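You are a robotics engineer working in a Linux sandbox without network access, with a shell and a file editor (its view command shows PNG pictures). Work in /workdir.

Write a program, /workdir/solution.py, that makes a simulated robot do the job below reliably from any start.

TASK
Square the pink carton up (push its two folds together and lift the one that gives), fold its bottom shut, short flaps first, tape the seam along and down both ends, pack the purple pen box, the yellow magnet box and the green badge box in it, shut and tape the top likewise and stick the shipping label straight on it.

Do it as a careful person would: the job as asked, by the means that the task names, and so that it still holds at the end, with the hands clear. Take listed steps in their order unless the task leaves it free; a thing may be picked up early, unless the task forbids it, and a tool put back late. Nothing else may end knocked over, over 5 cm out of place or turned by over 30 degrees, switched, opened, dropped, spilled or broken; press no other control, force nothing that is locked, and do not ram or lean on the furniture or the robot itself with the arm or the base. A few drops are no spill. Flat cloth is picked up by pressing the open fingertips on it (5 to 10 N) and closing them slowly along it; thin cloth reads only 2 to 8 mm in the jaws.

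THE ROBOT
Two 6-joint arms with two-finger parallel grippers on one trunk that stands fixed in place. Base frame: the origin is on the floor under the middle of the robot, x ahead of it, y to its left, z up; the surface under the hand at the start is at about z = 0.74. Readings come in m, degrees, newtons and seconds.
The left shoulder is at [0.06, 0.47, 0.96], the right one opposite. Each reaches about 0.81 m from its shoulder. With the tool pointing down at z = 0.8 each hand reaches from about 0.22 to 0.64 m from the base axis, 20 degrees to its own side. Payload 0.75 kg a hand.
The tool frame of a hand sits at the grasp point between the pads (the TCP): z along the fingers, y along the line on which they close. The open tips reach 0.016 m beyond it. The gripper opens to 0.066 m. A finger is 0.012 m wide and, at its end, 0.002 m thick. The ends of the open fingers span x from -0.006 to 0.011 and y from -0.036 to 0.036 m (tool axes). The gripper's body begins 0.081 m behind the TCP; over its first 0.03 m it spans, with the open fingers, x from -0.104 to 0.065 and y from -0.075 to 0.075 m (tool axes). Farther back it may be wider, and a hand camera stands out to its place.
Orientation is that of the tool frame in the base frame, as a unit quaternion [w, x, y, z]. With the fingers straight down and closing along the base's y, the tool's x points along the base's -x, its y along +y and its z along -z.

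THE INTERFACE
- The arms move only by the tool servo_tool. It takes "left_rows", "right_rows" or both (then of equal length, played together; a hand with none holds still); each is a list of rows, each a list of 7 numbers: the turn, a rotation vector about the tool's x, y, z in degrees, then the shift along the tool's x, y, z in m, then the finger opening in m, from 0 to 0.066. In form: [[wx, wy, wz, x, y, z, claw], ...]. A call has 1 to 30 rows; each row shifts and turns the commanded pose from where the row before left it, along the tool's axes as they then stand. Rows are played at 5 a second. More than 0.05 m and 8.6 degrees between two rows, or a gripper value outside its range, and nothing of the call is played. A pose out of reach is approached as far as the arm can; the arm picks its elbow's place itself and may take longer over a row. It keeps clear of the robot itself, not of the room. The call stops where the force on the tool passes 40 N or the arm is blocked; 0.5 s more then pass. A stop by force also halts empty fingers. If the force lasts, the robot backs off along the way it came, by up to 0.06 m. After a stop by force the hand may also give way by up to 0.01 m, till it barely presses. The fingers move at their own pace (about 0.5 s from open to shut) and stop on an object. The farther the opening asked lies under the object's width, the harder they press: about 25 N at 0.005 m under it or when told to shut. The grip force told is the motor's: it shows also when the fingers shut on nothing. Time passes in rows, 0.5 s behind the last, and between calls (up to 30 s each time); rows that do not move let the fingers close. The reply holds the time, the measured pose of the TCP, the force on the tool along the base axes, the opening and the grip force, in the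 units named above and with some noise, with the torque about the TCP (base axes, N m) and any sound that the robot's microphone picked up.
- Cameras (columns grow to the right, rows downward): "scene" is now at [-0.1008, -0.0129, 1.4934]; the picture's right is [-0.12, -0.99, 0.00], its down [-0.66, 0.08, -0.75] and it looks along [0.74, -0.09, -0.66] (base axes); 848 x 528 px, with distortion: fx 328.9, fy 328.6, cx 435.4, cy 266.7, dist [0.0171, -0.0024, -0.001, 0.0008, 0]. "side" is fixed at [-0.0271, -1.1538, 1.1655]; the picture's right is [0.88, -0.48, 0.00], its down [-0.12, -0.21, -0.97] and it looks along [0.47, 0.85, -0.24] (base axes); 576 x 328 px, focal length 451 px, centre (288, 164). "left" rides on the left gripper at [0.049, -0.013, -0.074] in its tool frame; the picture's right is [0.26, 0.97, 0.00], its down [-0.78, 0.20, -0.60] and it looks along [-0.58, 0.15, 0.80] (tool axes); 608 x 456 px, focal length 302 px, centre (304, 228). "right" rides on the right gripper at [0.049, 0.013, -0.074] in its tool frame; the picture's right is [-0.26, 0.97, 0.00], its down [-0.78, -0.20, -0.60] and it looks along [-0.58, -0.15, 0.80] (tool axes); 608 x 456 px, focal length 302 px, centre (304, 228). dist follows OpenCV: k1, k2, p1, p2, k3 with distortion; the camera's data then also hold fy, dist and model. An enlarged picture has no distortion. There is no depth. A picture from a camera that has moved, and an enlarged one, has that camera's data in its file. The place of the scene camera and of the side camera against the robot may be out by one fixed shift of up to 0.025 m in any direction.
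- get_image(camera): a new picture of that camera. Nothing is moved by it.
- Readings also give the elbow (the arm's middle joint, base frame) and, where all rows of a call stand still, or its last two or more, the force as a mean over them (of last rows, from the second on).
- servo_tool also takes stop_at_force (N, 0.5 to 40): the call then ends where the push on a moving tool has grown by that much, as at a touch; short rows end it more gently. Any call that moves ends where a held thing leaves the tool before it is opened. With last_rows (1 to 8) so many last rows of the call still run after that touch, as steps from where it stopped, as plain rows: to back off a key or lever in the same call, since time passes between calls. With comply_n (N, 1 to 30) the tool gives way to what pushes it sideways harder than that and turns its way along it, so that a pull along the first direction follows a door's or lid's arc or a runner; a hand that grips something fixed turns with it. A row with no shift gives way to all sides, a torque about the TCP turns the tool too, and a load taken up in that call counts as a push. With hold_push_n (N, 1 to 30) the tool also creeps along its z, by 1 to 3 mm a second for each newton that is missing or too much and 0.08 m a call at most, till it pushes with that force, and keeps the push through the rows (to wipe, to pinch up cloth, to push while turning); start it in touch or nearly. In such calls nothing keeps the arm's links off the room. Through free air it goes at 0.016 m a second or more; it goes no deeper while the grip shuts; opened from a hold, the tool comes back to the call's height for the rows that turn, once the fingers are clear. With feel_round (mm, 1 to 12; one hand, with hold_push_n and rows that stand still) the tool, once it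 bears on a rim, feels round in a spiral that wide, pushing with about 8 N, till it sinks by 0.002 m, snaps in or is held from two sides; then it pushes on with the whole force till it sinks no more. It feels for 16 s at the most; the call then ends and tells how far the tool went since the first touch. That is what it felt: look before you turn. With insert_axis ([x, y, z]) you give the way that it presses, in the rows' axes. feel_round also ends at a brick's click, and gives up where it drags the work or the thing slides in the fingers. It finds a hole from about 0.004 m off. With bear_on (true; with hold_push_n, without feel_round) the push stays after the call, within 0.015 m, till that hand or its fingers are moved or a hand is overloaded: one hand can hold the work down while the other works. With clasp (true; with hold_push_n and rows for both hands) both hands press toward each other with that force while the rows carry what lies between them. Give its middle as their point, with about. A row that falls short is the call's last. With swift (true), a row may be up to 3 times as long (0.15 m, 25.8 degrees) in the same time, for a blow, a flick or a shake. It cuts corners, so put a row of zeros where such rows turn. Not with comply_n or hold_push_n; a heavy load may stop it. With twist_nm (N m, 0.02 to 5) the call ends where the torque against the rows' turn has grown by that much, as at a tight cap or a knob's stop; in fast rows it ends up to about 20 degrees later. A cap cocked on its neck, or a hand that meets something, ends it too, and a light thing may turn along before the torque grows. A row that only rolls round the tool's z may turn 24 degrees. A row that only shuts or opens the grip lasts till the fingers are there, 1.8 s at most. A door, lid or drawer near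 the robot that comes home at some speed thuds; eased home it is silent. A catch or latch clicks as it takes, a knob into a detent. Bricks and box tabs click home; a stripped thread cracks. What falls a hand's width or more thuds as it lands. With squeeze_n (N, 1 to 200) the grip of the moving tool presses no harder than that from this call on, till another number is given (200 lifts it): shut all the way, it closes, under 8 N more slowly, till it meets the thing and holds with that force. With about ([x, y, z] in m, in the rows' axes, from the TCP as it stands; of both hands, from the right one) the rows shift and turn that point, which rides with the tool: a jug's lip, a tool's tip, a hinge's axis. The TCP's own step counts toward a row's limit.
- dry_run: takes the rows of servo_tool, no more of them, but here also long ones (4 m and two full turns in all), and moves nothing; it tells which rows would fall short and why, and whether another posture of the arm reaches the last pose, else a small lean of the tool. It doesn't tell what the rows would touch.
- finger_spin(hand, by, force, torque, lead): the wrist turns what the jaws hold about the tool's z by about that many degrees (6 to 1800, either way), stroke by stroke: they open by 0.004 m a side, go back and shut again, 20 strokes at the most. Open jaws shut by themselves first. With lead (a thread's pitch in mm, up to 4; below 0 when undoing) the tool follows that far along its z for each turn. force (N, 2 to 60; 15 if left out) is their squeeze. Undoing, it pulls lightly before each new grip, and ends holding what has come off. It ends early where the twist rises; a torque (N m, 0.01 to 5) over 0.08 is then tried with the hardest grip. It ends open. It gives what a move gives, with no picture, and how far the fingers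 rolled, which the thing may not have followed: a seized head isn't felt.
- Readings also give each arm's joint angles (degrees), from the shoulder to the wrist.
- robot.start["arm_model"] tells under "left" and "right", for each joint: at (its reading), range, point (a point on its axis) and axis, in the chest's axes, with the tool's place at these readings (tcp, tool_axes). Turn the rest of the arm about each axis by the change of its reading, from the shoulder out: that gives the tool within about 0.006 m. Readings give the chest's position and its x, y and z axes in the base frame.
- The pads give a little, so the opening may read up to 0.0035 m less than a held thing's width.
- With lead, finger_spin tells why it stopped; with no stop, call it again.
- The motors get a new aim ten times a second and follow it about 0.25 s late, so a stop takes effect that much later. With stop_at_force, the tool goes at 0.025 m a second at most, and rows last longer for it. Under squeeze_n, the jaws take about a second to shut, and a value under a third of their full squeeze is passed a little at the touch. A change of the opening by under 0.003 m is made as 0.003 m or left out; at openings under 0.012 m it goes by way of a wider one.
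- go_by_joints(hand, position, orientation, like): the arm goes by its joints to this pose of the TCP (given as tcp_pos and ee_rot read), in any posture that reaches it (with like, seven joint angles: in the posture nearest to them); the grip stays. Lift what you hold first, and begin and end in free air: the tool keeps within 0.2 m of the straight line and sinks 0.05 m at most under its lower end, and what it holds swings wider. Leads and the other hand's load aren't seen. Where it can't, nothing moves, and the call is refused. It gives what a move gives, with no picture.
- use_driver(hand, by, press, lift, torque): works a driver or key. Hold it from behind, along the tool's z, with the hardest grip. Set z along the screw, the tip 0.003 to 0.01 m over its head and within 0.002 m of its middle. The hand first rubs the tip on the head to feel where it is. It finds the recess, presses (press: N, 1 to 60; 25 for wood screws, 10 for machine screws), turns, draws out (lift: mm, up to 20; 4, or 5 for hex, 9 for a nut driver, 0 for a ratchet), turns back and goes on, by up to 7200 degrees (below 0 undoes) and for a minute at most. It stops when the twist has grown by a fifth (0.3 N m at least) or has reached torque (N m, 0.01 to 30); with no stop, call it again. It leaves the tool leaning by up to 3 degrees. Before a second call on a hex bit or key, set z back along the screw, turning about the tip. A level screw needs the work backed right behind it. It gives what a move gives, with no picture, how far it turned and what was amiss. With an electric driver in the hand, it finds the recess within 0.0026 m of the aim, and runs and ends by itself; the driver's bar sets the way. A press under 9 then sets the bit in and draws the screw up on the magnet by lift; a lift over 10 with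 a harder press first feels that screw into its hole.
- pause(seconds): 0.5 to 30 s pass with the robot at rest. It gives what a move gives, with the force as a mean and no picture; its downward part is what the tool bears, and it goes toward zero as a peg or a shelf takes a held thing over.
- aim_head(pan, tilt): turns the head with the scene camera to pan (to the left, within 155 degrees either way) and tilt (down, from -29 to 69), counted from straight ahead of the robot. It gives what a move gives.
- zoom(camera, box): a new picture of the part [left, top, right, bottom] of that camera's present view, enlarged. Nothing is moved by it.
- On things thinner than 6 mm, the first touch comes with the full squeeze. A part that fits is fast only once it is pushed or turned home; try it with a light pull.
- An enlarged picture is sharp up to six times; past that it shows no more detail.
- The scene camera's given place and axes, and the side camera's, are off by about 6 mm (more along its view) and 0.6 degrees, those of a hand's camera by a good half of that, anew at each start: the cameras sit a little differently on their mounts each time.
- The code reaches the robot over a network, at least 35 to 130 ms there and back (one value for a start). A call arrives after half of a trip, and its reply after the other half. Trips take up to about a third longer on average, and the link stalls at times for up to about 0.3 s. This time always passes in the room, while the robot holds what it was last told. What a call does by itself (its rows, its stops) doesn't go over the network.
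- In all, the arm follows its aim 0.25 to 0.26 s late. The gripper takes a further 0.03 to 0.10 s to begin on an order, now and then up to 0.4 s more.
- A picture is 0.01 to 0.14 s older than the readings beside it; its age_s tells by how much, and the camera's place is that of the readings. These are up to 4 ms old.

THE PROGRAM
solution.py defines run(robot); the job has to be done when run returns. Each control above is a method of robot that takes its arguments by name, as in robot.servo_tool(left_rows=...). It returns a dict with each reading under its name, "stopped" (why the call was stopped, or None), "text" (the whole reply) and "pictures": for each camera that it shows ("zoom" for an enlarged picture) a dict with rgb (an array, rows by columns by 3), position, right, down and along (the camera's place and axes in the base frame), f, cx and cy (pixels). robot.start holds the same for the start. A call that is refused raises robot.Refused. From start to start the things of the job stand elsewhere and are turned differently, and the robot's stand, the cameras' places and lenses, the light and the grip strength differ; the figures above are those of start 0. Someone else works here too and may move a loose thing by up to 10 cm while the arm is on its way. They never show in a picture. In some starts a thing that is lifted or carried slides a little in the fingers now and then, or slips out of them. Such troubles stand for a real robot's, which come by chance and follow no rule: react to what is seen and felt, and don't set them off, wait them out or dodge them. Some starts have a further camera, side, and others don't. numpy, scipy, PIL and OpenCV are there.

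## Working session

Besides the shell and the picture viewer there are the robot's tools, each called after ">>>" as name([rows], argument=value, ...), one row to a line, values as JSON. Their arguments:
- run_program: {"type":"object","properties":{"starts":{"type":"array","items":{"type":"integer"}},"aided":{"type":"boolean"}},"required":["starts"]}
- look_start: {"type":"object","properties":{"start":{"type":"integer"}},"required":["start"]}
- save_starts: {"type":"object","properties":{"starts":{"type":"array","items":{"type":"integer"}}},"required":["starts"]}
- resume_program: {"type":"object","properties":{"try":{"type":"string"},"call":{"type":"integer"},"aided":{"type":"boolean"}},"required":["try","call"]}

Start 0 reads:
t: 0.0
left_tcp_pos: [0.3209, 0.1492, 1.064]
left_ee_rot: [-0.006, 0.002, 1.0, 0.008]
left_force: [-0.3, 0.3, 0.5]
left_ft_torque: [0.0, -0.02, 0.0]
left_finger_gap: 0.0659
left_finger_force: 0.1
left_joint angles: [50.9, 11.5, 0.0, 74.3, 0.0, 95.3, 50.6]
left_elbow: [0.1351, 0.3782, 1.2418]
right_tcp_pos: [0.3107, -0.1684, 1.0792]
right_ee_rot: [-0.006, -0.002, 1.0, -0.008]
right_force: [-0.2, 0.2, 0.8]
right_ft_torque: [-0.01, 0.03, 0.03]
right_finger_gap: 0.0659
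right_finger_force: 0.1
right_joint angles: [50.3, 7.4, 0.0, 77.1, -0.1, 96.7, 50.0]
right_elbow: [0.1221, -0.395, 1.2501]
chest position: [-0.0001, -0.0001, 0.96]
chest axes: [[1.0, -0.0002, 0.0], [0.0002, 1.0, 0.0], [0.0, 0.0, 1.0]]
head pan, tilt: [-6.9, 41.6]
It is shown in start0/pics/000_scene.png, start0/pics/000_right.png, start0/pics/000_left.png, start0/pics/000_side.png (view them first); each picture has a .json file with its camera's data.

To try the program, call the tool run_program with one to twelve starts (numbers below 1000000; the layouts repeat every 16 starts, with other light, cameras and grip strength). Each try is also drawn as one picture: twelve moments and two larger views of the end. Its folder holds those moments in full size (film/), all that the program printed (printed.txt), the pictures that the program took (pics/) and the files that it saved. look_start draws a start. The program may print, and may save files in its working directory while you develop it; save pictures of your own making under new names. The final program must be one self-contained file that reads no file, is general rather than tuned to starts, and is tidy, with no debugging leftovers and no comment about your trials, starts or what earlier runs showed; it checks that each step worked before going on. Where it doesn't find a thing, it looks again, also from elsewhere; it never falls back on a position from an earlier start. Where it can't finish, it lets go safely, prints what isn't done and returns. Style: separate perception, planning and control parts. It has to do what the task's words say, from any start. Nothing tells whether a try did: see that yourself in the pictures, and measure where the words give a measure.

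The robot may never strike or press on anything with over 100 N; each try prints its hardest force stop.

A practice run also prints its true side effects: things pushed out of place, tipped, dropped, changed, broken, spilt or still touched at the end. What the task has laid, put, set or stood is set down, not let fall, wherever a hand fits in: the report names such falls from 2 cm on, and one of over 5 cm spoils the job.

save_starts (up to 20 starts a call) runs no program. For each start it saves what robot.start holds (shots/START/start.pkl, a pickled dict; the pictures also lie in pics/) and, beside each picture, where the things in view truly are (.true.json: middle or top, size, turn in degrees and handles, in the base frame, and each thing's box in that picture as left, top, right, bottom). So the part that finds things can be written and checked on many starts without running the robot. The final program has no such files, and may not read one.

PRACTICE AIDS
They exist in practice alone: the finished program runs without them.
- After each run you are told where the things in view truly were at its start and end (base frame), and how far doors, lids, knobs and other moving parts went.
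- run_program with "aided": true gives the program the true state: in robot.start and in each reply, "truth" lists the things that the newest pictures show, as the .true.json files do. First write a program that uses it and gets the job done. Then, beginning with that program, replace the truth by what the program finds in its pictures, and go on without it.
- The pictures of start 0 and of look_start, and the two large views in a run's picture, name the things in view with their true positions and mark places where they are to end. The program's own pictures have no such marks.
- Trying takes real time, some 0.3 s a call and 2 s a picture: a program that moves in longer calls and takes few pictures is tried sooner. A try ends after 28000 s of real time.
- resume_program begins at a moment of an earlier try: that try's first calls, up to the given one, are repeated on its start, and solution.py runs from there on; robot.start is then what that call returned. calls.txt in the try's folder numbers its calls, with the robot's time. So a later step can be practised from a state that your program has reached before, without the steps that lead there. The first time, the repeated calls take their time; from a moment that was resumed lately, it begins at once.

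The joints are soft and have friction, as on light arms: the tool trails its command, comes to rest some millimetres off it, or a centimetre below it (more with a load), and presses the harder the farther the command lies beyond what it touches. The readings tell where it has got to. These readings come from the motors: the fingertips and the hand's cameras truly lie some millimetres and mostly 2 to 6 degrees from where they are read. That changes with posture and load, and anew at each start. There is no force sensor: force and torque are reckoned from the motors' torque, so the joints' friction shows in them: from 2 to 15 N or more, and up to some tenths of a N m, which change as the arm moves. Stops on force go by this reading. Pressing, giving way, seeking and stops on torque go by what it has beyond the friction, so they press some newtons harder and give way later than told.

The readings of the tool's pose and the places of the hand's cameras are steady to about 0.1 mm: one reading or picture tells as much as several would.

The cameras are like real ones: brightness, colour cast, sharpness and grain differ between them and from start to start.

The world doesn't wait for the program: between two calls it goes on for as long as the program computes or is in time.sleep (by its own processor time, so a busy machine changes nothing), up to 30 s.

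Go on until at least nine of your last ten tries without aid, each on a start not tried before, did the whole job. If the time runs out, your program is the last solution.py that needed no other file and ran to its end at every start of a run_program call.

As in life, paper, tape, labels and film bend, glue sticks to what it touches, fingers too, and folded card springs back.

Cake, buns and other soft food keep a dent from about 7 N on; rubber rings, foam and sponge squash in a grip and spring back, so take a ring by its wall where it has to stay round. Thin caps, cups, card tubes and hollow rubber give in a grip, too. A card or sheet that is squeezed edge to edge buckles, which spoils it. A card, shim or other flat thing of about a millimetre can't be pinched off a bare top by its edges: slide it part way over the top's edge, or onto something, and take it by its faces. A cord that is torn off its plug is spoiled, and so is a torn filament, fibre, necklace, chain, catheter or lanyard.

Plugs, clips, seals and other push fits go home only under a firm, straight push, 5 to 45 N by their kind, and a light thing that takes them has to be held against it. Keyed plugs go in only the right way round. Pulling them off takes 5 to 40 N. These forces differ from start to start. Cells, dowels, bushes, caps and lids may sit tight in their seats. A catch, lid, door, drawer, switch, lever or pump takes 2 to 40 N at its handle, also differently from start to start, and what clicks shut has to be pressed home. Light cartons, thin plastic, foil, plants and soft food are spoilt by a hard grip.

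```bash
cd /workdir; ls -laR . | head -50; nproc; free -g; python3 -c "import numpy, scipy, cv2, PIL; print(numpy.__version__, scipy.__version__, cv2.__version__, PIL.__version__)"; python3 --version
```

```text
.:
total 16
drwxr-xr-x  4 agent agent 4096 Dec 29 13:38 .
drwxr-xr-x 22 root  root  4096 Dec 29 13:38 ..
drwxr-xr-x  2 agent agent 4096 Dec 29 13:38 pics
drwxr-xr-x  3 agent agent 4096 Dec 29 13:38 start0

./pics:
total 8
drwxr-xr-x 2 agent agent 4096 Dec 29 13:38 .
drwxr-xr-x 4 agent agent 4096 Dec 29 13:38 ..

./start0:
total 12
drwxr-xr-x 3 agent agent 4096 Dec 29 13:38 .
drwxr-xr-x 4 agent agent 4096 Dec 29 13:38 ..
drwxr-xr-x 2 agent agent 4096 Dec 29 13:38 pics

./start0/pics:
total 1632
drwxr-xr-x 2 agent agent   4096 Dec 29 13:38 .
drwxr-xr-x 3 agent agent   4096 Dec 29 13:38 ..
-rw-r--r-- 1 agent agent    197 Jan  1  1970 000_left.json
-rw-r--r-- 1 agent agent 339040 Jan  1  1970 000_left.png
-rw-r--r-- 1 agent agent    199 Jan  1  1970 000_right.json
-rw-r--r-- 1 agent agent 362503 Jan  1  1970 000_right.png
-rw-r--r-- 1 agent agent    278 Jan  1  1970 000_scene.json
-rw-r--r-- 1 agent agent 637123 Jan  1  1970 000_scene.png
-rw-r--r-- 1 agent agent    200 Jan  1  1970 000_side.json
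-rw-r--r-- 1 agent agent 299817 Jan  1  1970 000_side.png
2
               total        used        free      shared  buff/cache   available
Mem:               3           0           3           0           0           3
Swap:              0           0           0
2.3.5 1.16.1 4.12.0 12.3.0
Python 3.13.15
```

View /workdir/start0/pics/000_scene.png

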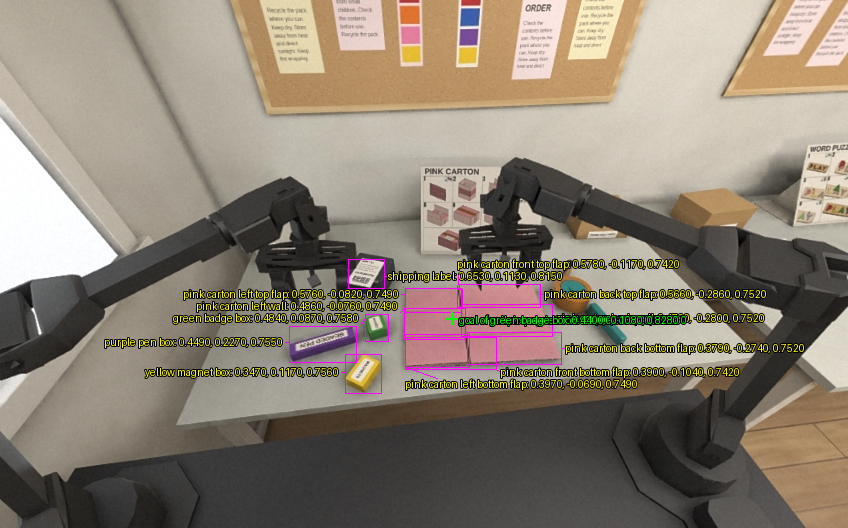

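View /workdir/start0/pics/000_right.png

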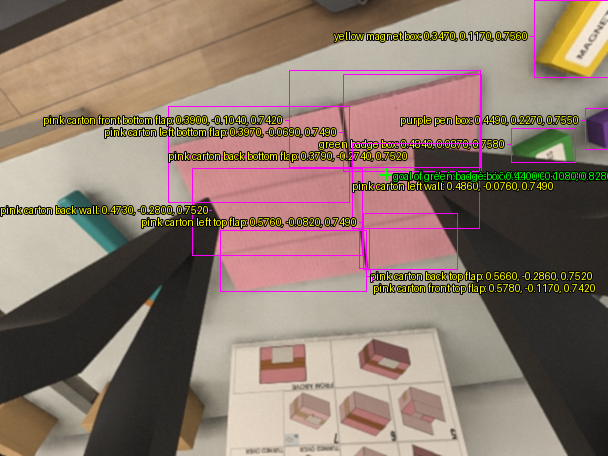

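View /workdir/start0/pics/000_left.png

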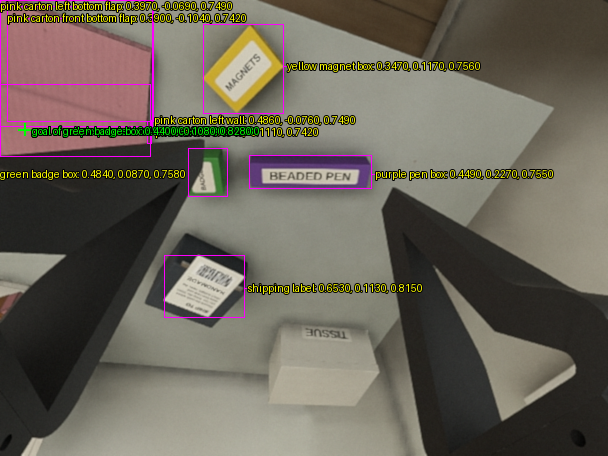

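View /workdir/start0/pics/000_side.png

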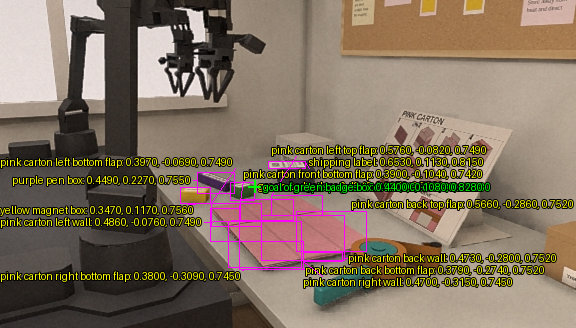

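>>> save_starts(starts=[0,1,2,3,4,5,6,7,8,9,10,11,12,13,14,15])

```text
shots/0: start.pkl, pics/000_scene.true.json, pics/000_right.true.json, pics/000_left.true.json, pics/000_side.true.json
shots/1: start.pkl, pics/000_scene.true.json, pics/000_right.true.json, pics/000_left.true.json, pics/000_side.true.json
shots/2: start.pkl, pics/000_scene.true.json, pics/000_right.true.json, pics/000_left.true.json, pics/000_side.true.json
shots/3: start.pkl, pics/000_scene.true.json, pics/000_right.true.json, pics/000_left.true.json, pics/000_side.true.json
shots/4: start.pkl, pics/000_scene.true.json, pics/000_right.true.json, pics/000_left.true.json, pics/000_side.true.json
shots/5: start.pkl, pics/000_scene.true.json, pics/000_right.true.json, pics/000_left.true.json, pics/000_side.true.json
shots/6: start.pkl, pics/000_scene.true.json, pics/000_right.true.json, pics/000_left.true.json, pics/000_side.true.json
shots/7: start.pkl, pics/000_scene.true.json, pics/000_right.true.json, pics/000_left.true.json, pics/000_side.true.json
shots/8: start.pkl, pics/000_scene.true.json, pics/000_right.true.json, pics/000_left.true.json, pics/000_side.true.json
shots/9: start.pkl, pics/000_scene.true.json, pics/000_right.true.json, pics/000_left.true.json, pics/000_side.true.json
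shots/10: start.pkl, pics/000_scene.true.json, pics/000_right.true.json, pics/000_left.true.json, pics/000_side.true.json
shots/11: start.pkl, pics/000_scene.true.json, pics/000_right.true.json, pics/000_left.true.json, pics/000_side.true.json
shots/12: start.pkl, pics/000_scene.true.json, pics/000_right.true.json, pics/000_left.true.json, pics/000_side.true.json
shots/13: start.pkl, pics/000_scene.true.json, pics/000_right.true.json, pics/000_left.true.json, pics/000_side.true.json
shots/14: start.pkl, pics/000_scene.true.json, pics/000_right.true.json, pics/000_left.true.json, pics/000_side.true.json
shots/15: start.pkl, pics/000_scene.true.json, pics/000_right.true.json, pics/000_left.true.json, pics/000_side.true.json
```

```bash
cd /workdir; cat start0/pics/*.json; echo; ls -R shots | head -40
```

```text
{"position": [0.2728, 0.1357, 1.1379], "right": [-0.2517, 0.9676, 0.0195], "down": [0.7839, 0.192, 0.5905], "along": [0.5676, 0.1638, -0.8068], "f": 301.5, "cx": 304.0, "cy": 228.0, "age_s": 0.019}{"position": [0.2632, -0.1538, 1.1537], "right": [0.2515, 0.9677, -0.0173], "down": [0.7832, -0.193, 0.591], "along": [0.5685, -0.1623, -0.8065], "f": 301.5, "cx": 304.0, "cy": 228.0, "age_s": 0.045}{"position": [-0.1008, -0.0129, 1.4934], "right": [-0.1209, -0.9927, 0.0], "down": [-0.6591, 0.0803, -0.7478], "along": [0.7423, -0.0904, -0.664], "f": 328.9, "cx": 435.4, "cy": 266.7, "fy": 328.6, "dist": [0.0171, -0.0024, -0.001, 0.0008, 0], "model": "radial", "age_s": 0.048}{"position": [-0.0271, -1.1538, 1.1655], "right": [0.8751, -0.4839, 0.0], "down": [-0.1185, -0.2143, -0.9696], "along": [0.4692, 0.8485, -0.2449], "f": 450.6, "cx": 288.0, "cy": 164.0, "age_s": 0.048}
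shots:
0
1
10
11
12
13
14
15
2
3
4
5
6
7
8
9

shots/0:
pics
start.pkl

shots/0/pics:
000_left.json
000_left.png
000_left.true.json
000_right.json
000_right.png
000_right.true.json
000_scene.json
000_scene.png
000_scene.true.json
000_side.json
000_side.png
000_side.true.json

shots/1:
pics
start.pkl
```

```bash
cd /workdir; python3 -c "
import json
d=json.load(open('shots/0/pics/000_scene.true.json'))
print(type(d))
for x in (d if isinstance(d,list) else d.items()): print(x)
"
python3 -c "
import pickle
d=pickle.load(open('/workdir/shots/0/start.pkl','rb'))
for k,v in d.items():
    if k=='pictures':
        for c,p in v.items(): print(c,{a:(b if a!='rgb' else b.shape) for a,b in p.items()})
    else: print(k,':',v)
"
```

```text
<class 'dict'>
('time_s', 0.0)
('things', [{'name': 'pink carton', 'centre': [0.484, -0.111, 0.742], 'size': [0.24, 0.101, 0.004], 'yaw': -94.0, 'tilt': 0, 'foot_top_z': [0.74, 0.743]}, {'name': 'purple pen box', 'centre': [0.449, 0.227, 0.755], 'size': [0.165, 0.036, 0.03], 'yaw': 104.0, 'tilt': 0, 'foot_top_z': [0.74, 0.77], 'box': [289, 326, 356, 362]}, {'name': 'pink carton inside', 'top': [0.44, -0.108, 0.828], 'size': [0.228, 0.158], 'yaw': -94.0}, {'name': 'yellow magnet box', 'centre': [0.347, 0.117, 0.756], 'size': [0.075, 0.05, 0.032], 'yaw': 147.0, 'tilt': 0, 'foot_top_z': [0.74, 0.772], 'box': [345, 354, 381, 393]}, {'name': 'green badge box', 'centre': [0.484, 0.087, 0.758], 'size': [0.055, 0.05, 0.036], 'yaw': -165.0, 'tilt': 0, 'foot_top_z': [0.74, 0.776], 'box': [365, 314, 388, 341]}, {'name': 'shipping label', 'centre': [0.653, 0.113, 0.815], 'size': [0.076, 0.114, 0.0], 'yaw': -112.0, 'tilt': 0, 'foot_top_z': [0.814, 0.816], 'box': [348, 259, 384, 288]}, {'name': 'pink carton back bottom flap', 'centre': [0.379, -0.274, 0.752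], 'handles': [[0.342, -0.31, 0.752]], 'moves': 'turns', 'axis': [-0.07, -1.0, 0.0], 'pivot': [0.422, -0.277, 0.752], 'now': 0.0, 'shut_open': [90.0, 0.0], 'box': [467, 332, 561, 364]}, {'name': 'pink carton front bottom flap', 'centre': [0.39, -0.104, 0.742], 'handles': [[0.358, -0.063, 0.742]], 'moves': 'turns', 'axis': [0.07, 1.0, 0.0], 'pivot': [0.433, -0.107, 0.742], 'now': 0.0, 'shut_open': [90.0, 0.0], 'box': [405, 337, 496, 369]}, {'name': 'pink carton left bottom flap', 'centre': [0.397, -0.069, 0.749], 'handles': [[0.36, -0.094, 0.75]], 'moves': 'turns', 'axis': [-0.07, -1.0, 0.03], 'pivot': [0.44, -0.072, 0.749], 'now': 0.0, 'shut_open': [90.0, 0.0], 'box': [405, 334, 469, 367]}, {'name': 'pink carton right bottom flap', 'centre': [0.38, -0.309, 0.745], 'handles': [[0.348, -0.279, 0.744]], 'moves': 'turns', 'axis': [0.07, 1.0, -0.03], 'pivot': [0.424, -0.312, 0.745], 'now': -0.0, 'shut_open': [90.0, 0.0]}, {'name': 'pink carton back wall', 'centre': [0.473, -0.28, 0.752], 'moves': 'turns', 'axis': [-1.0, 0.07, 0.0], 'pivot': [0.465, -0.4, 0.75], 'now': 178.0, 'shut_open': [90.0, 0.0], 'box': [461, 304, 552, 336]}, {'name': 'pink carton left wall', 'centre': [0.486, -0.076, 0.749], 'moves': 'turns', 'axis': [-1.0, 0.07, 0.0], 'pivot': [0.481, -0.16, 0.75], 'now': 2.0, 'shut_open': [90.0, 0.0], 'box': [404, 308, 465, 339]}, {'name': 'pink carton right wall', 'centre': [0.47, -0.315, 0.745], 'moves': 'turns', 'axis': [-1.0, 0.07, 0.0], 'pivot': [0.476, -0.23, 0.743], 'now': 2.0, 'shut_open': [90.0, 0.0]}, {'name': 'pink carton back top flap', 'centre': [0.566, -0.286, 0.752], 'handles': [[0.601, -0.289, 0.752]], 'moves': 'turns', 'axis': [0.07, 1.0, 0.0], 'pivot': [0.523, -0.283, 0.752], 'now': 0.0, 'shut_open': [90.0, 0.0], 'box': [459, 284, 540, 307]}, {'name':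 'pink carton left top flap', 'centre': [0.576, -0.082, 0.749], 'handles': [[0.611, -0.084, 0.749]], 'moves': 'turns', 'axis': [0.07, 1.0, -0.03], 'pivot': [0.533, -0.079, 0.749], 'now': 0.0, 'shut_open': [90.0, 0.0], 'box': [405, 288, 461, 312]}, {'name': 'pink carton front top flap', 'centre': [0.578, -0.117, 0.742], 'handles': [[0.612, -0.119, 0.742]], 'moves': 'turns', 'axis': [-0.07, -1.0, 0.0], 'pivot': [0.535, -0.114, 0.742], 'now': 0.0, 'shut_open': [90.0, 0.0], 'box': [457, 289, 462, 307]}])
stopped : None
text : t: 0.0
left_tcp_pos: [0.3209, 0.1492, 1.064]
left_ee_rot: [-0.006, 0.002, 1.0, 0.008]
left_force: [-0.3, 0.3, 0.5]
left_ft_torque: [0.0, -0.02, 0.0]
left_finger_gap: 0.0659
left_finger_force: 0.1
left_joint angles: [50.9, 11.5, 0.0, 74.3, 0.0, 95.3, 50.6]
left_elbow: [0.1351, 0.3782, 1.2418]
right_tcp_pos: [0.3107, -0.1684, 1.0792]
right_ee_rot: [-0.006, -0.002, 1.0, -0.008]
right_force: [-0.2, 0.2, 0.8]
right_ft_torque: [-0.01, 0.03, 0.03]
right_finger_gap: 0.0659
right_finger_force: 0.1
right_joint angles: [50.3, 7.4, 0.0, 77.1, -0.1, 96.7, 50.0]
right_elbow: [0.1221, -0.395, 1.2501]
chest position: [-0.0001, -0.0001, 0.96]
chest axes: [[1.0, -0.0002, 0.0], [0.0002, 1.0, 0.0], [0.0, 0.0, 1.0]]
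head pan, tilt: [-6.9, 41.6]
t : 0.0
left_tcp_pos : [0.3209, 0.1492, 1.064]
left_ee_rot : [-0.006, 0.002, 1.0, 0.008]
left_force : [-0.3, 0.3, 0.5]
left_ft_torque : [0.0, -0.02, 0.0]
left_finger_gap : 0.0659
left_finger_force : 0.1
left_joint angles : [50.9, 11.5, 0.0, 74.3, 0.0, 95.3, 50.6]
left_elbow : [0.1351, 0.3782, 1.2418]
right_tcp_pos : [0.3107, -0.1684, 1.0792]
right_ee_rot : [-0.006, -0.002, 1.0, -0.008]
right_force : [-0.2, 0.2, 0.8]
right_ft_torque : [-0.01, 0.03, 0.03]
right_finger_gap : 0.0659
right_finger_force : 0.1
right_joint angles : [50.3, 7.4, 0.0, 77.1, -0.1, 96.7, 50.0]
right_elbow : [0.1221, -0.395, 1.2501]
chest position : [-0.0001, -0.0001, 0.96]
chest axes : [[1.0, -0.0002, 0.0], [0.0002, 1.0, 0.0], [0.0, 0.0, 1.0]]
head pan, tilt : [-6.9, 41.6]
scene {'position': array([-0.1008, -0.0129,  1.4934]), 'right': array([-0.1209, -0.9927,  0.    ]), 'down': array([-0.6591,  0.0803, -0.7478]), 'along': array([ 0.7423, -0.0904, -0.664 ]), 'f': 328.9, 'cx': 435.4, 'cy': 266.7, 'fy': 328.6, 'dist': array([ 0.0171, -0.0024, -0.001 ,  0.0008,  0.    ]), 'model': 'radial', 'age_s': 0.048, 'rgb': (528, 848, 3)}
right {'position': array([ 0.2632, -0.1538,  1.1537]), 'right': array([ 0.2515,  0.9677, -0.0173]), 'down': array([ 0.7832, -0.193 ,  0.591 ]), 'along': array([ 0.5685, -0.1623, -0.8065]), 'f': 301.5, 'cx': 304.0, 'cy': 228.0, 'age_s': 0.045, 'rgb': (456, 608, 3)}
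left {'position': array([0.2728, 0.1357, 1.1379]), 'right': array([-0.2517,  0.9676,  0.0195]), 'down': array([0.7839, 0.192 , 0.5905]), 'along': array([ 0.5676,  0.1638, -0.8068]), 'f': 301.5, 'cx': 304.0, 'cy': 228.0, 'age_s': 0.019, 'rgb': (456, 608, 3)}
side {'position': array([-0.0271, -1.1538,  1.1655]), 'right': array([ 0.8751, -0.4839,  0.    ]), 'down': array([-0.1185, -0.2143, -0.9696]), 'along': array([ 0.4692,  0.8485, -0.2449]), 'f': 450.6, 'cx': 288.0, 'cy': 164.0, 'age_s': 0.048, 'rgb': (328, 576, 3)}
arm_model : {'left': {'at': [50.88, 11.52, 0.0, 74.33, 0.0, 95.33, 50.6], 'range': [[-175.0, 175.0], [-104.0, 70.0], [0.0, 0.0], [2.0, 178.0], [-175.0, 175.0], [-105.0, 126.0], [-175.0, 175.0]], 'point': [[0.06, 0.47, -0.0481], [0.06, 0.47, 0.0], [0.06, 0.47, 0.0], [0.1346, 0.3782, 0.2821], [0.2605, 0.2235, 0.2965], [0.3234, 0.1461, 0.3038], [0.3221, 0.1478, 0.1991]], 'axis': [[0.0, 0.0, -1.0], [0.7758, 0.631, 0.0], [0.0, 0.0, 0.0], [0.7758, 0.631, 0.0], [-0.6293, 0.7738, -0.0724], [0.7758, 0.631, 0.0], [0.013, -0.016, 0.9998]], 'slides': [False, False, False, False, False, False, False], 'tcp': [0.3209, 0.1493, 0.1041], 'tool_axes': [[-0.9999, 0.004, 0.0123], [0.0042, 0.9999, 0.0159], [-0.0122, 0.016, -0.9998]]}, 'right': {'at': [50.29, 7.4, 0.0, 77.05, -0.05, 96.7, 49.97], 'range': [[-175.0, 175.0], [-104.0, 70.0], [0.0, 0.0], [2.0, 178.0], [-175.0, 175.0], [-105.0, 126.0], [-175.0, 175.0]], 'point': [[0.06, -0.47, -0.048], [0.06, -0.47, 0.0], [0.06, -0.47, 0.0], [0.1224, -0.3949, 0.2898], [0.2496, -0.2417, 0.3092], [0.3132, -0.1651, 0.3189], [0.3119, -0.1668, 0.2141]], 'axis': [[0.0, 0.0, 1.0], [-0.7693, 0.6389, 0.0], [0.0, 0.0, 0.0], [-0.7693, 0.6389, 0.0], [0.6359, 0.7657, 0.0968], [-0.7693, 0.6389, -0.0009], [-0.0121, -0.016, -0.9998]], 'slides': [False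, False, False, False, False, False, False], 'tcp': [0.3108, -0.1683, 0.1192], 'tool_axes': [[-0.9999, -0.0046, 0.0113], [-0.0047, 0.9999, -0.016], [-0.0113, -0.016, -0.9998]]}}
```

```bash
cd /workdir; mkdir -p tmp; python3 -c "
from PIL import Image
ims=[Image.open(f'shots/{i}/pics/000_scene.png') for i in range(16)]
print([i.size for i in ims])
for k in range(2):
    W=Image.new('RGB',(2*800,4*400))
    for j in range(8):
        im=ims[k*8+j].crop((180,130,700,430)).resize((800,400),Image.LANCZOS)
        W.paste(im,((j%2)*800,(j//2)*400))
    W.save(f'tmp/sheet{k}.png')
"
```

```text
[(848, 528), (848, 528), (848, 528), (848, 528), (848, 528), (848, 528), (848, 528), (848, 528), (848, 528), (848, 528), (848, 528), (848, 528), (848, 528), (848, 528), (848, 528), (848, 528)]
```

View /workdir/tmp/sheet0.png

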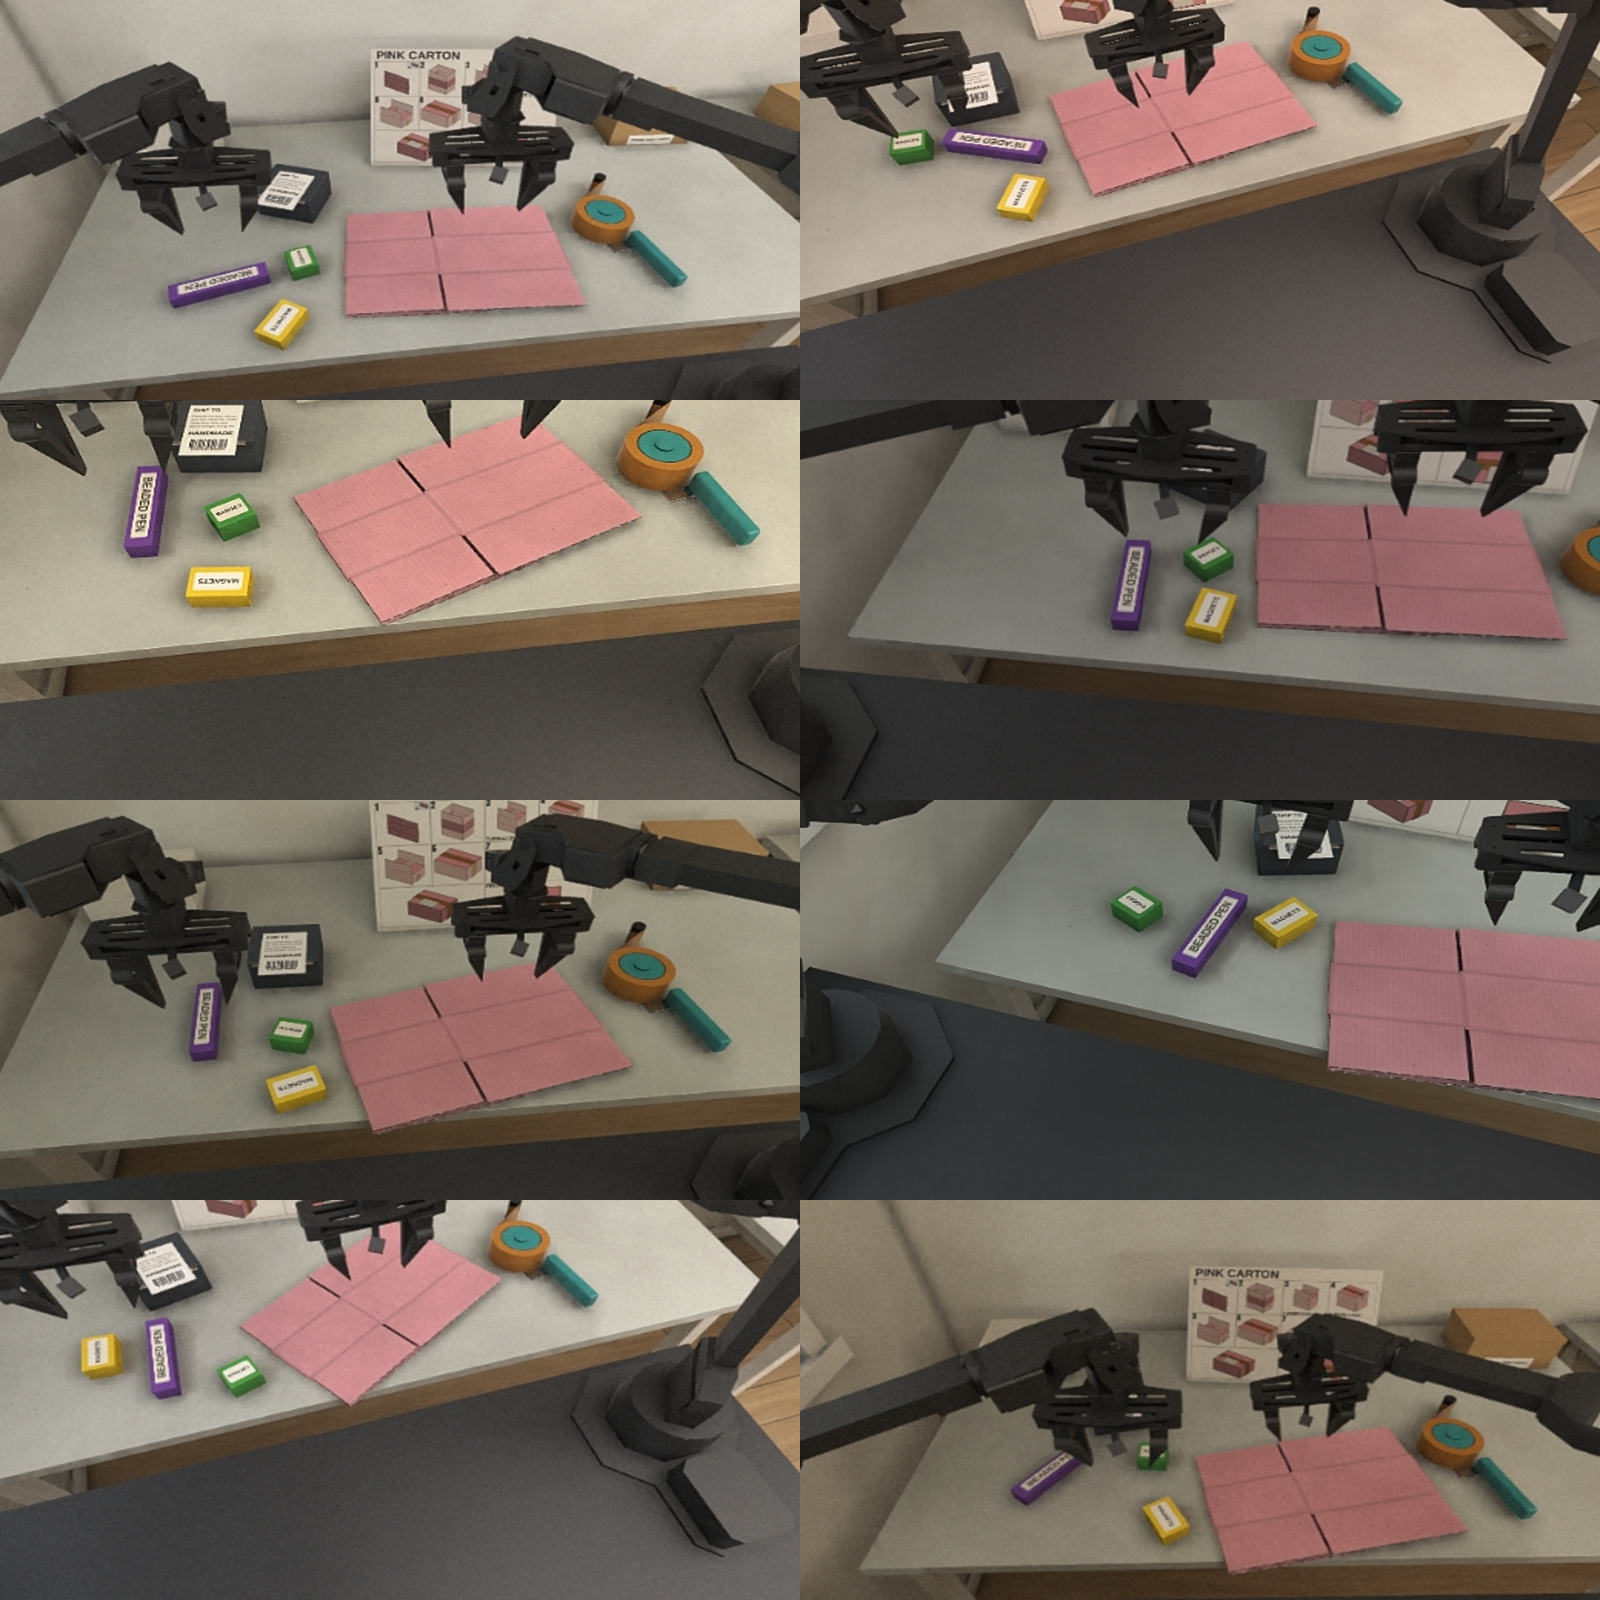

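View /workdir/tmp/sheet1.png

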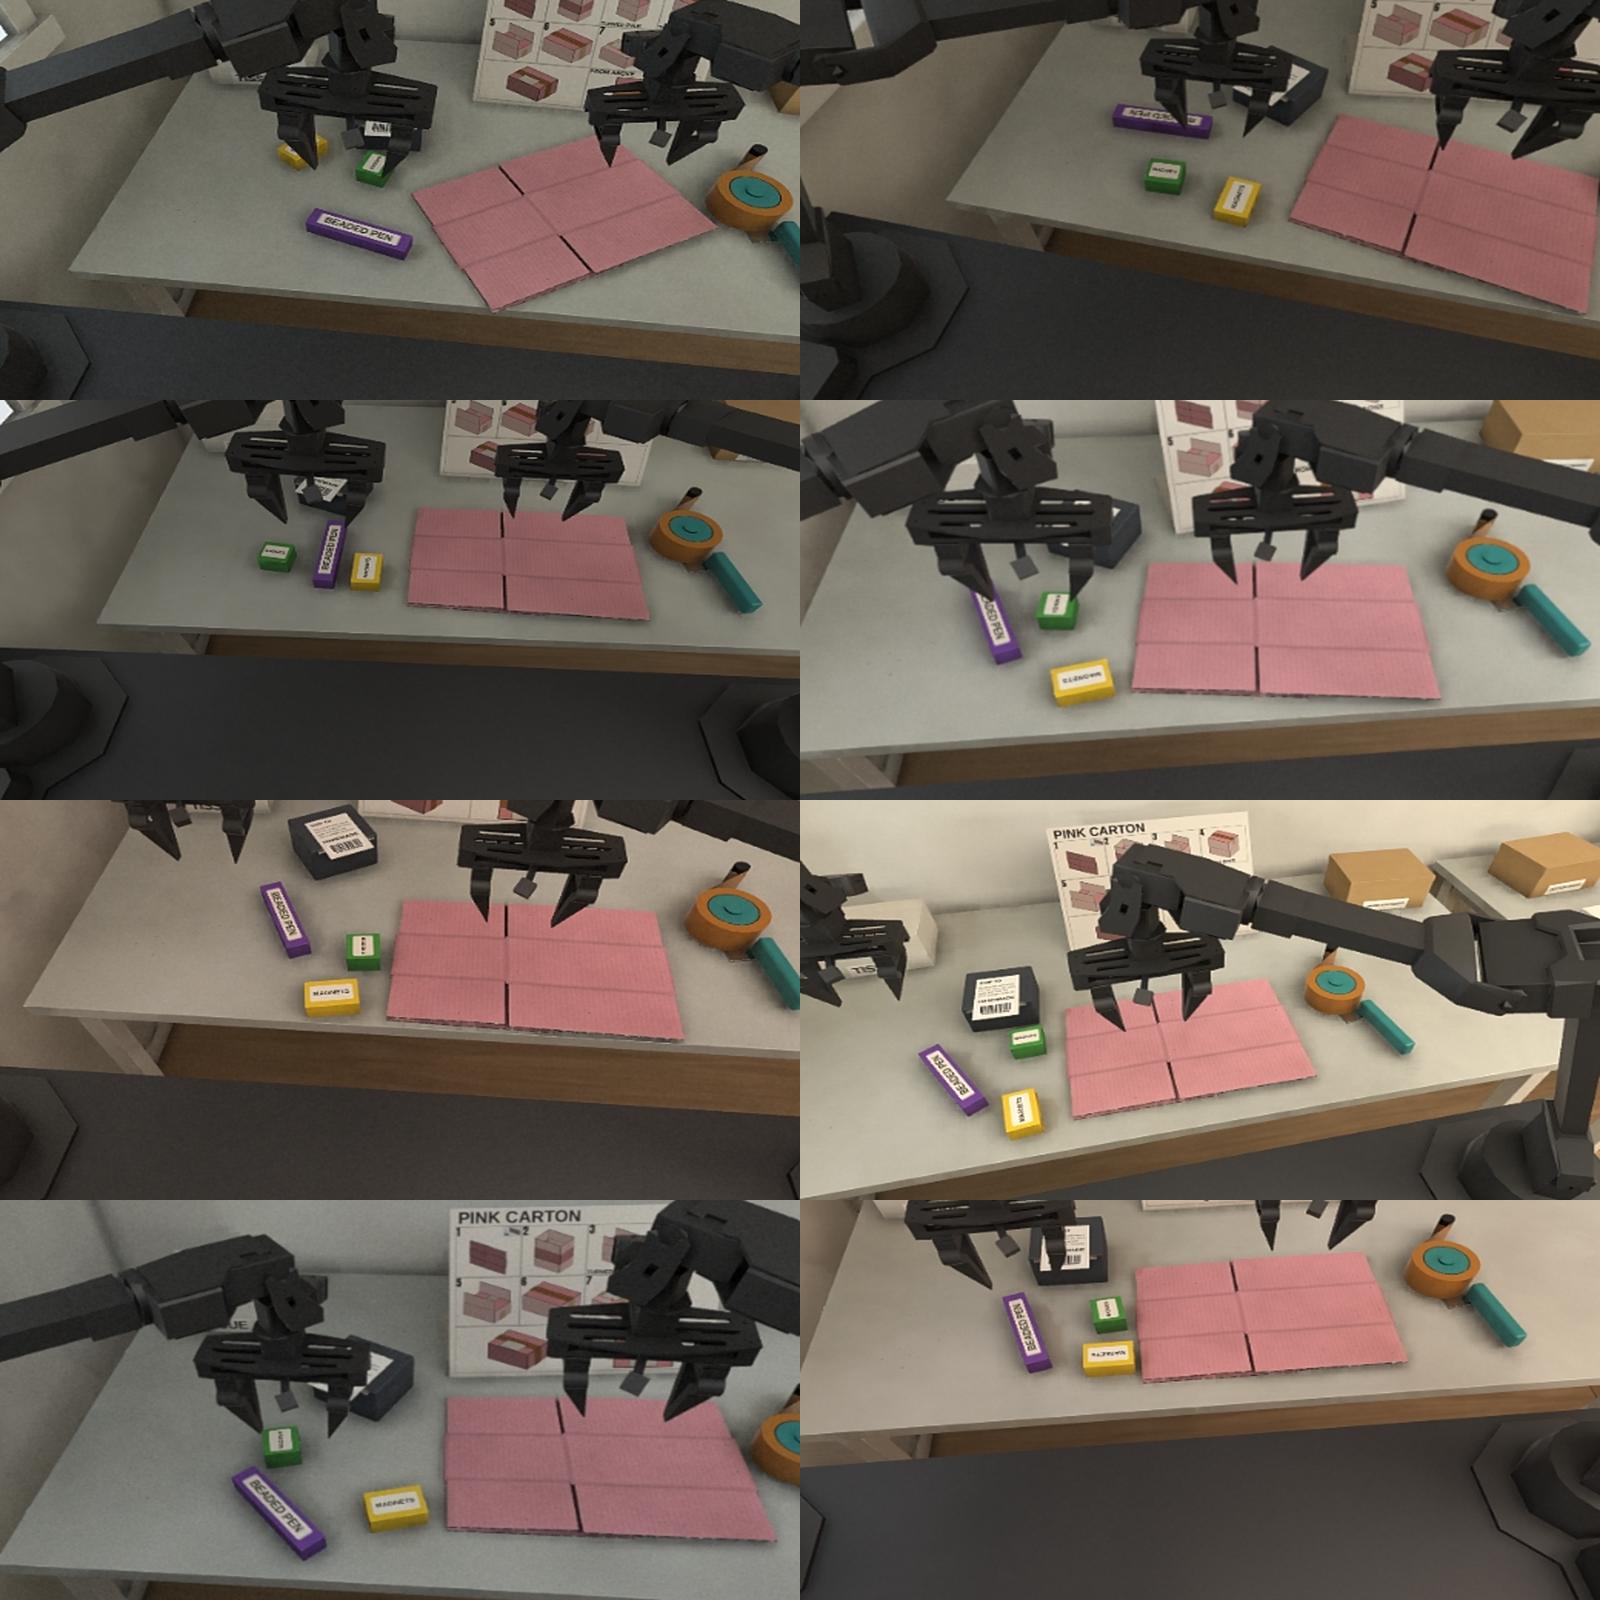

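```bash
cd /workdir; python3 -c "
import json,os
for i in range(16):
    d={}
    for c in ['scene','left','right','side']:
        p=f'shots/{i}/pics/000_{c}.true.json'
        if os.path.exists(p):
            for t in json.load(open(p))['things']: d[t['name']]=t
    print('---',i, os.path.exists(f'shots/{i}/pics/000_side.png'))
    for n,t in d.items():
        if 'moves' in t: continue
        print('  ',n,t.get('centre',t.get('top')),t.get('size'),t.get('yaw'),t.get('tilt'))
"
```

```text
--- 0 True
   pink carton [0.484, -0.111, 0.742] [0.24, 0.101, 0.004] -94.0 0
   purple pen box [0.449, 0.227, 0.755] [0.165, 0.036, 0.03] 104.0 0
   pink carton inside [0.44, -0.108, 0.828] [0.228, 0.158] -94.0 None
   yellow magnet box [0.347, 0.117, 0.756] [0.075, 0.05, 0.032] 147.0 0
   green badge box [0.484, 0.087, 0.758] [0.055, 0.05, 0.036] -165.0 0
   shipping label [0.653, 0.113, 0.815] [0.076, 0.114, 0.0] -112.0 0
--- 1 True
   pink carton [0.478, -0.124, 0.742] [0.24, 0.101, 0.004] -86.0 0
   purple pen box [0.491, 0.112, 0.755] [0.165, 0.036, 0.03] 60.0 0
   pink carton inside [0.434, -0.128, 0.828] [0.228, 0.158] -86.0 None
   yellow magnet box [0.359, 0.086, 0.756] [0.075, 0.05, 0.032] -30.0 0
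   green badge box [0.531, 0.241, 0.758] [0.055, 0.05, 0.036] -95.0 0
   shipping label [0.6, 0.12, 0.815] [0.076, 0.114, 0.0] -90.0 0
   label feeder [0.626, 0.12, 0.777] [0.12, 0.118, 0.075] -90.0 0
--- 2 True
   pink carton [0.447, -0.128, 0.742] [0.24, 0.101, 0.004] -69.0 0
   purple pen box [0.521, 0.229, 0.755] [0.165, 0.036, 0.03] 178.0 0
   pink carton inside [0.405, -0.144, 0.828] [0.228, 0.158] -69.0 None
   yellow magnet box [0.361, 0.128, 0.756] [0.075, 0.05, 0.032] 84.0 0
   green badge box [0.489, 0.113, 0.758] [0.055, 0.05, 0.036] -65.0 0
   shipping label [0.627, 0.129, 0.815] [0.076, 0.114, 0.0] -97.0 0
   label feeder [0.653, 0.126, 0.777] [0.12, 0.118, 0.075] -97.0 0
--- 3 True
   pink carton [0.503, -0.128, 0.742] [0.24, 0.101, 0.004] -87.0 0
   purple pen box [0.416, 0.164, 0.755] [0.165, 0.036, 0.03] -177.0 0
   pink carton inside [0.458, -0.13, 0.828] [0.228, 0.158] -87.0 None
   yellow magnet box [0.366, 0.046, 0.756] [0.075, 0.05, 0.032] -11.0 0
   green badge box [0.477, 0.062, 0.758] [0.055, 0.05, 0.036] -46.0 0
   shipping label [0.653, 0.085, 0.815] [0.076, 0.114, 0.0] -119.0 0
--- 4 True
   pink carton [0.41, -0.113, 0.742] [0.24, 0.101, 0.004] -78.0 0
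   purple pen box [0.503, 0.227, 0.755] [0.165, 0.036, 0.03] -177.0 0
   pink carton inside [0.366, -0.122, 0.828] [0.228, 0.158] -78.0 None
   yellow magnet box [0.338, 0.079, 0.756] [0.075, 0.05, 0.032] 107.0 0
   green badge box [0.449, 0.088, 0.758] [0.055, 0.05, 0.036] -108.0 0
   shipping label [0.609, 0.097, 0.815] [0.076, 0.114, 0.0] -92.0 0
--- 5 True
   pink carton [0.401, -0.122, 0.742] [0.24, 0.101, 0.004] -82.0 0
   purple pen box [0.436, 0.176, 0.755] [0.165, 0.036, 0.03] -10.0 0
   pink carton inside [0.357, -0.128, 0.828] [0.228, 0.158] -82.0 None
   yellow magnet box [0.483, 0.081, 0.756] [0.075, 0.05, 0.032] -35.0 0
   green badge box [0.449, 0.291, 0.758] [0.055, 0.05, 0.036] 64.0 0
   shipping label [0.629, 0.096, 0.815] [0.076, 0.114, 0.0] -72.0 0
--- 6 True
   pink carton [0.434, -0.126, 0.742] [0.24, 0.101, 0.004] -59.0 0
   purple pen box [0.445, 0.174, 0.755] [0.165, 0.036, 0.03] -1.0 0
   pink carton inside [0.396, -0.148, 0.828] [0.228, 0.158] -59.0 None
   yellow magnet box [0.475, 0.267, 0.756] [0.075, 0.05, 0.032] -1.0 0
   green badge box [0.362, 0.057, 0.758] [0.055, 0.05, 0.036] -71.0 0
   shipping label [0.613, 0.137, 0.815] [0.076, 0.114, 0.0] -75.0 0
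--- 7 True
   pink carton [0.409, -0.148, 0.742] [0.24, 0.101, 0.004] -80.0 0
   purple pen box [0.479, 0.257, 0.755] [0.165, 0.036, 0.03] -38.0 0
   pink carton inside [0.365, -0.156, 0.828] [0.228, 0.158] -80.0 None
   yellow magnet box [0.356, 0.043, 0.756] [0.075, 0.05, 0.032] -151.0 0
   green badge box [0.513, 0.072, 0.758] [0.055, 0.05, 0.036] 86.0 0
   shipping label [0.626, 0.142, 0.815] [0.076, 0.114, 0.0] -78.0 0
   teal tape gun [0.494, -0.516, 0.769] [0.307, 0.125, 0.058] 10.0 0
--- 8 True
   pink carton [0.447, -0.131, 0.742] [0.24, 0.101, 0.004] -60.0 0
   purple pen box [0.394, 0.109, 0.755] [0.165, 0.036, 0.03] -106.0 0
   pink carton inside [0.408, -0.154, 0.828] [0.228, 0.158] -60.0 None
   yellow magnet box [0.588, 0.238, 0.756] [0.075, 0.05, 0.032] 145.0 0
   green badge box [0.549, 0.103, 0.758] [0.055, 0.05, 0.036] 163.0 0
   shipping label [0.643, 0.091, 0.815] [0.076, 0.114, 0.0] -87.0 0
--- 9 True
   purple pen box [0.525, 0.25, 0.755] [0.165, 0.036, 0.03] 92.0 0
   pink carton inside [0.427, -0.122, 0.828] [0.228, 0.158] -101.0 None
   yellow magnet box [0.37, 0.09, 0.756] [0.075, 0.05, 0.032] -6.0 0
   green badge box [0.396, 0.209, 0.758] [0.055, 0.05, 0.036] -87.0 0
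   shipping label [0.618, 0.085, 0.815] [0.076, 0.114, 0.0] -115.0 0
   label feeder [0.642, 0.074, 0.777] [0.12, 0.118, 0.075] -115.0 0
--- 10 True
   purple pen box [0.463, 0.152, 0.755] [0.165, 0.036, 0.03] -2.0 0
   pink carton inside [0.431, -0.114, 0.828] [0.228, 0.158] -93.0 None
   yellow magnet box [0.415, 0.081, 0.756] [0.075, 0.05, 0.032] -1.0 0
   green badge box [0.445, 0.248, 0.758] [0.055, 0.05, 0.036] -98.0 0
   shipping label [0.624, 0.174, 0.815] [0.076, 0.114, 0.0] -111.0 0
   teal tape gun [0.494, -0.516, 0.769] [0.307, 0.125, 0.058] 10.0 0
--- 11 True
   pink carton [0.461, -0.084, 0.742] [0.24, 0.101, 0.004] -97.0 0
   purple pen box [0.489, 0.245, 0.755] [0.165, 0.036, 0.03] -160.0 0
   pink carton inside [0.417, -0.079, 0.828] [0.228, 0.158] -97.0 None
   yellow magnet box [0.353, 0.112, 0.756] [0.075, 0.05, 0.032] 101.0 0
   green badge box [0.497, 0.152, 0.758] [0.055, 0.05, 0.036] 174.0 0
   shipping label [0.648, 0.115, 0.815] [0.076, 0.114, 0.0] -118.0 0
--- 12 True
   pink carton [0.475, -0.061, 0.742] [0.24, 0.101, 0.004] -91.0 0
   purple pen box [0.539, 0.237, 0.755] [0.165, 0.036, 0.03] -154.0 0
   pink carton inside [0.43, -0.06, 0.828] [0.228, 0.158] -91.0 None
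   yellow magnet box [0.369, 0.138, 0.756] [0.075, 0.05, 0.032] -79.0 0
   green badge box [0.468, 0.104, 0.758] [0.055, 0.05, 0.036] -173.0 0
   shipping label [0.707, 0.169, 0.815] [0.076, 0.114, 0.0] -59.0 0
   label feeder [0.729, 0.182, 0.777] [0.12, 0.118, 0.075] -59.0 0
--- 13 True
   pink carton [0.47, -0.055, 0.742] [0.24, 0.101, 0.004] -90.0 0
   purple pen box [0.456, 0.25, 0.755] [0.165, 0.036, 0.03] 31.0 0
   pink carton inside [0.425, -0.055, 0.828] [0.228, 0.158] -90.0 None
   yellow magnet box [0.355, 0.136, 0.756] [0.075, 0.05, 0.032] 7.0 0
   green badge box [0.515, 0.128, 0.758] [0.055, 0.05, 0.036] -87.0 0
   shipping label [0.6, 0.17, 0.815] [0.076, 0.114, 0.0] -90.0 0
   label feeder [0.626, 0.17, 0.777] [0.12, 0.118, 0.075] -90.0 0
--- 14 True
   pink carton [0.505, -0.141, 0.742] [0.24, 0.101, 0.004] -89.0 0
   purple pen box [0.379, 0.194, 0.755] [0.165, 0.036, 0.03] -136.0 0
   pink carton inside [0.46, -0.142, 0.828] [0.228, 0.158] -89.0 None
   yellow magnet box [0.391, 0.042, 0.756] [0.075, 0.05, 0.032] -74.0 0
   green badge box [0.498, 0.21, 0.758] [0.055, 0.05, 0.036] -166.0 0
   shipping label [0.623, 0.123, 0.815] [0.076, 0.114, 0.0] -118.0 0
   label feeder [0.646, 0.111, 0.777] [0.12, 0.118, 0.075] -118.0 0
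--- 15 True
   pink carton [0.47, -0.105, 0.742] [0.24, 0.101, 0.004] -90.0 0
   purple pen box [0.453, 0.189, 0.755] [0.165, 0.036, 0.03] 16.0 0
   pink carton inside [0.425, -0.105, 0.828] [0.228, 0.158] -90.0 None
   yellow magnet box [0.379, 0.06, 0.756] [0.075, 0.05, 0.032] 91.0 0
   green badge box [0.477, 0.059, 0.758] [0.055, 0.05, 0.036] 7.0 0
   shipping label [0.6, 0.12, 0.815] [0.076, 0.114, 0.0] -90.0 0
```

```bash
cd /workdir; cat > solution.py <<'EOF'
import numpy as np, time
from scipy.spatial.transform import Rotation as Rot
from PIL import Image
def q2R(q): return Rot.from_quat([q[1],q[2],q[3],q[0]]).as_matrix()
def R2q(R):
    q=Rot.from_matrix(R).as_quat(); return [q[3],q[0],q[1],q[2]]
def run(robot):
    print([a for a in dir(robot)])
    s=robot.start
    print(s.keys())
    for t in s.get('truth',[]): print(t)
    D=np.array([[-1,0,0],[0,1,0],[0,0,-1.]])
    r=robot.go_by_joints(hand='left',position=[0.25,0.4,1.05],orientation=R2q(D)); print(r['text'])
    r=robot.go_by_joints(hand='right',position=[0.25,-0.3,1.0],orientation=R2q(D)); print(r['text']); print(r.keys())
    r=robot.aim_head(pan=-10,tilt=35); print(r['text'])
    r=robot.get_image(camera='scene'); print(r['text'])
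    p=r['pictures']['scene']
    def px(P):
        d=np.array(P)-p['position']
        return p['cx']+p['f']*d@p['right']/(d@p['along']), p['cy']+p['f']*d@p['down']/(d@p['along'])
    for P,w in [([0.8,-0.25,0.87],75),([0.494,-0.516,0.77],60),([0.653,0.113,0.8],45),([0.484,-0.2,0.75],110)]:
        u,v=px(P)
        r=robot.zoom(camera='scene',box=[int(u-w),int(v-w*0.8),int(u+w),int(v+w*0.8)]); print(r['text'])
        z=r['pictures']['zoom']; print({k:(v if k!='rgb' else v.shape) for k,v in z.items()})
    r=robot.zoom(camera='side',box=[290,210,440,320])
    r=robot.zoom(camera='side',box=[380,90,530,260])
    r=robot.go_by_joints(hand='right',position=[0.42,-0.5,0.9],orientation=R2q(D)); print(r['text'])
    r=robot.get_image(camera='right')
    for t in r.get('truth',[]): print(t)
    r=robot.go_by_joints(hand='left',position=[0.58,0.15,0.92],orientation=R2q(D)); print(r['text'])
    r=robot.get_image(camera='left')
    for t in r.get('truth',[]): print(t)
    r=robot.servo_tool(left_rows=[[0,0,0,0,0,-0.01,0.0]]*3); print(r['text']); print(r.keys(), r['pictures'].keys())
EOF
```

```text
(no output)
```

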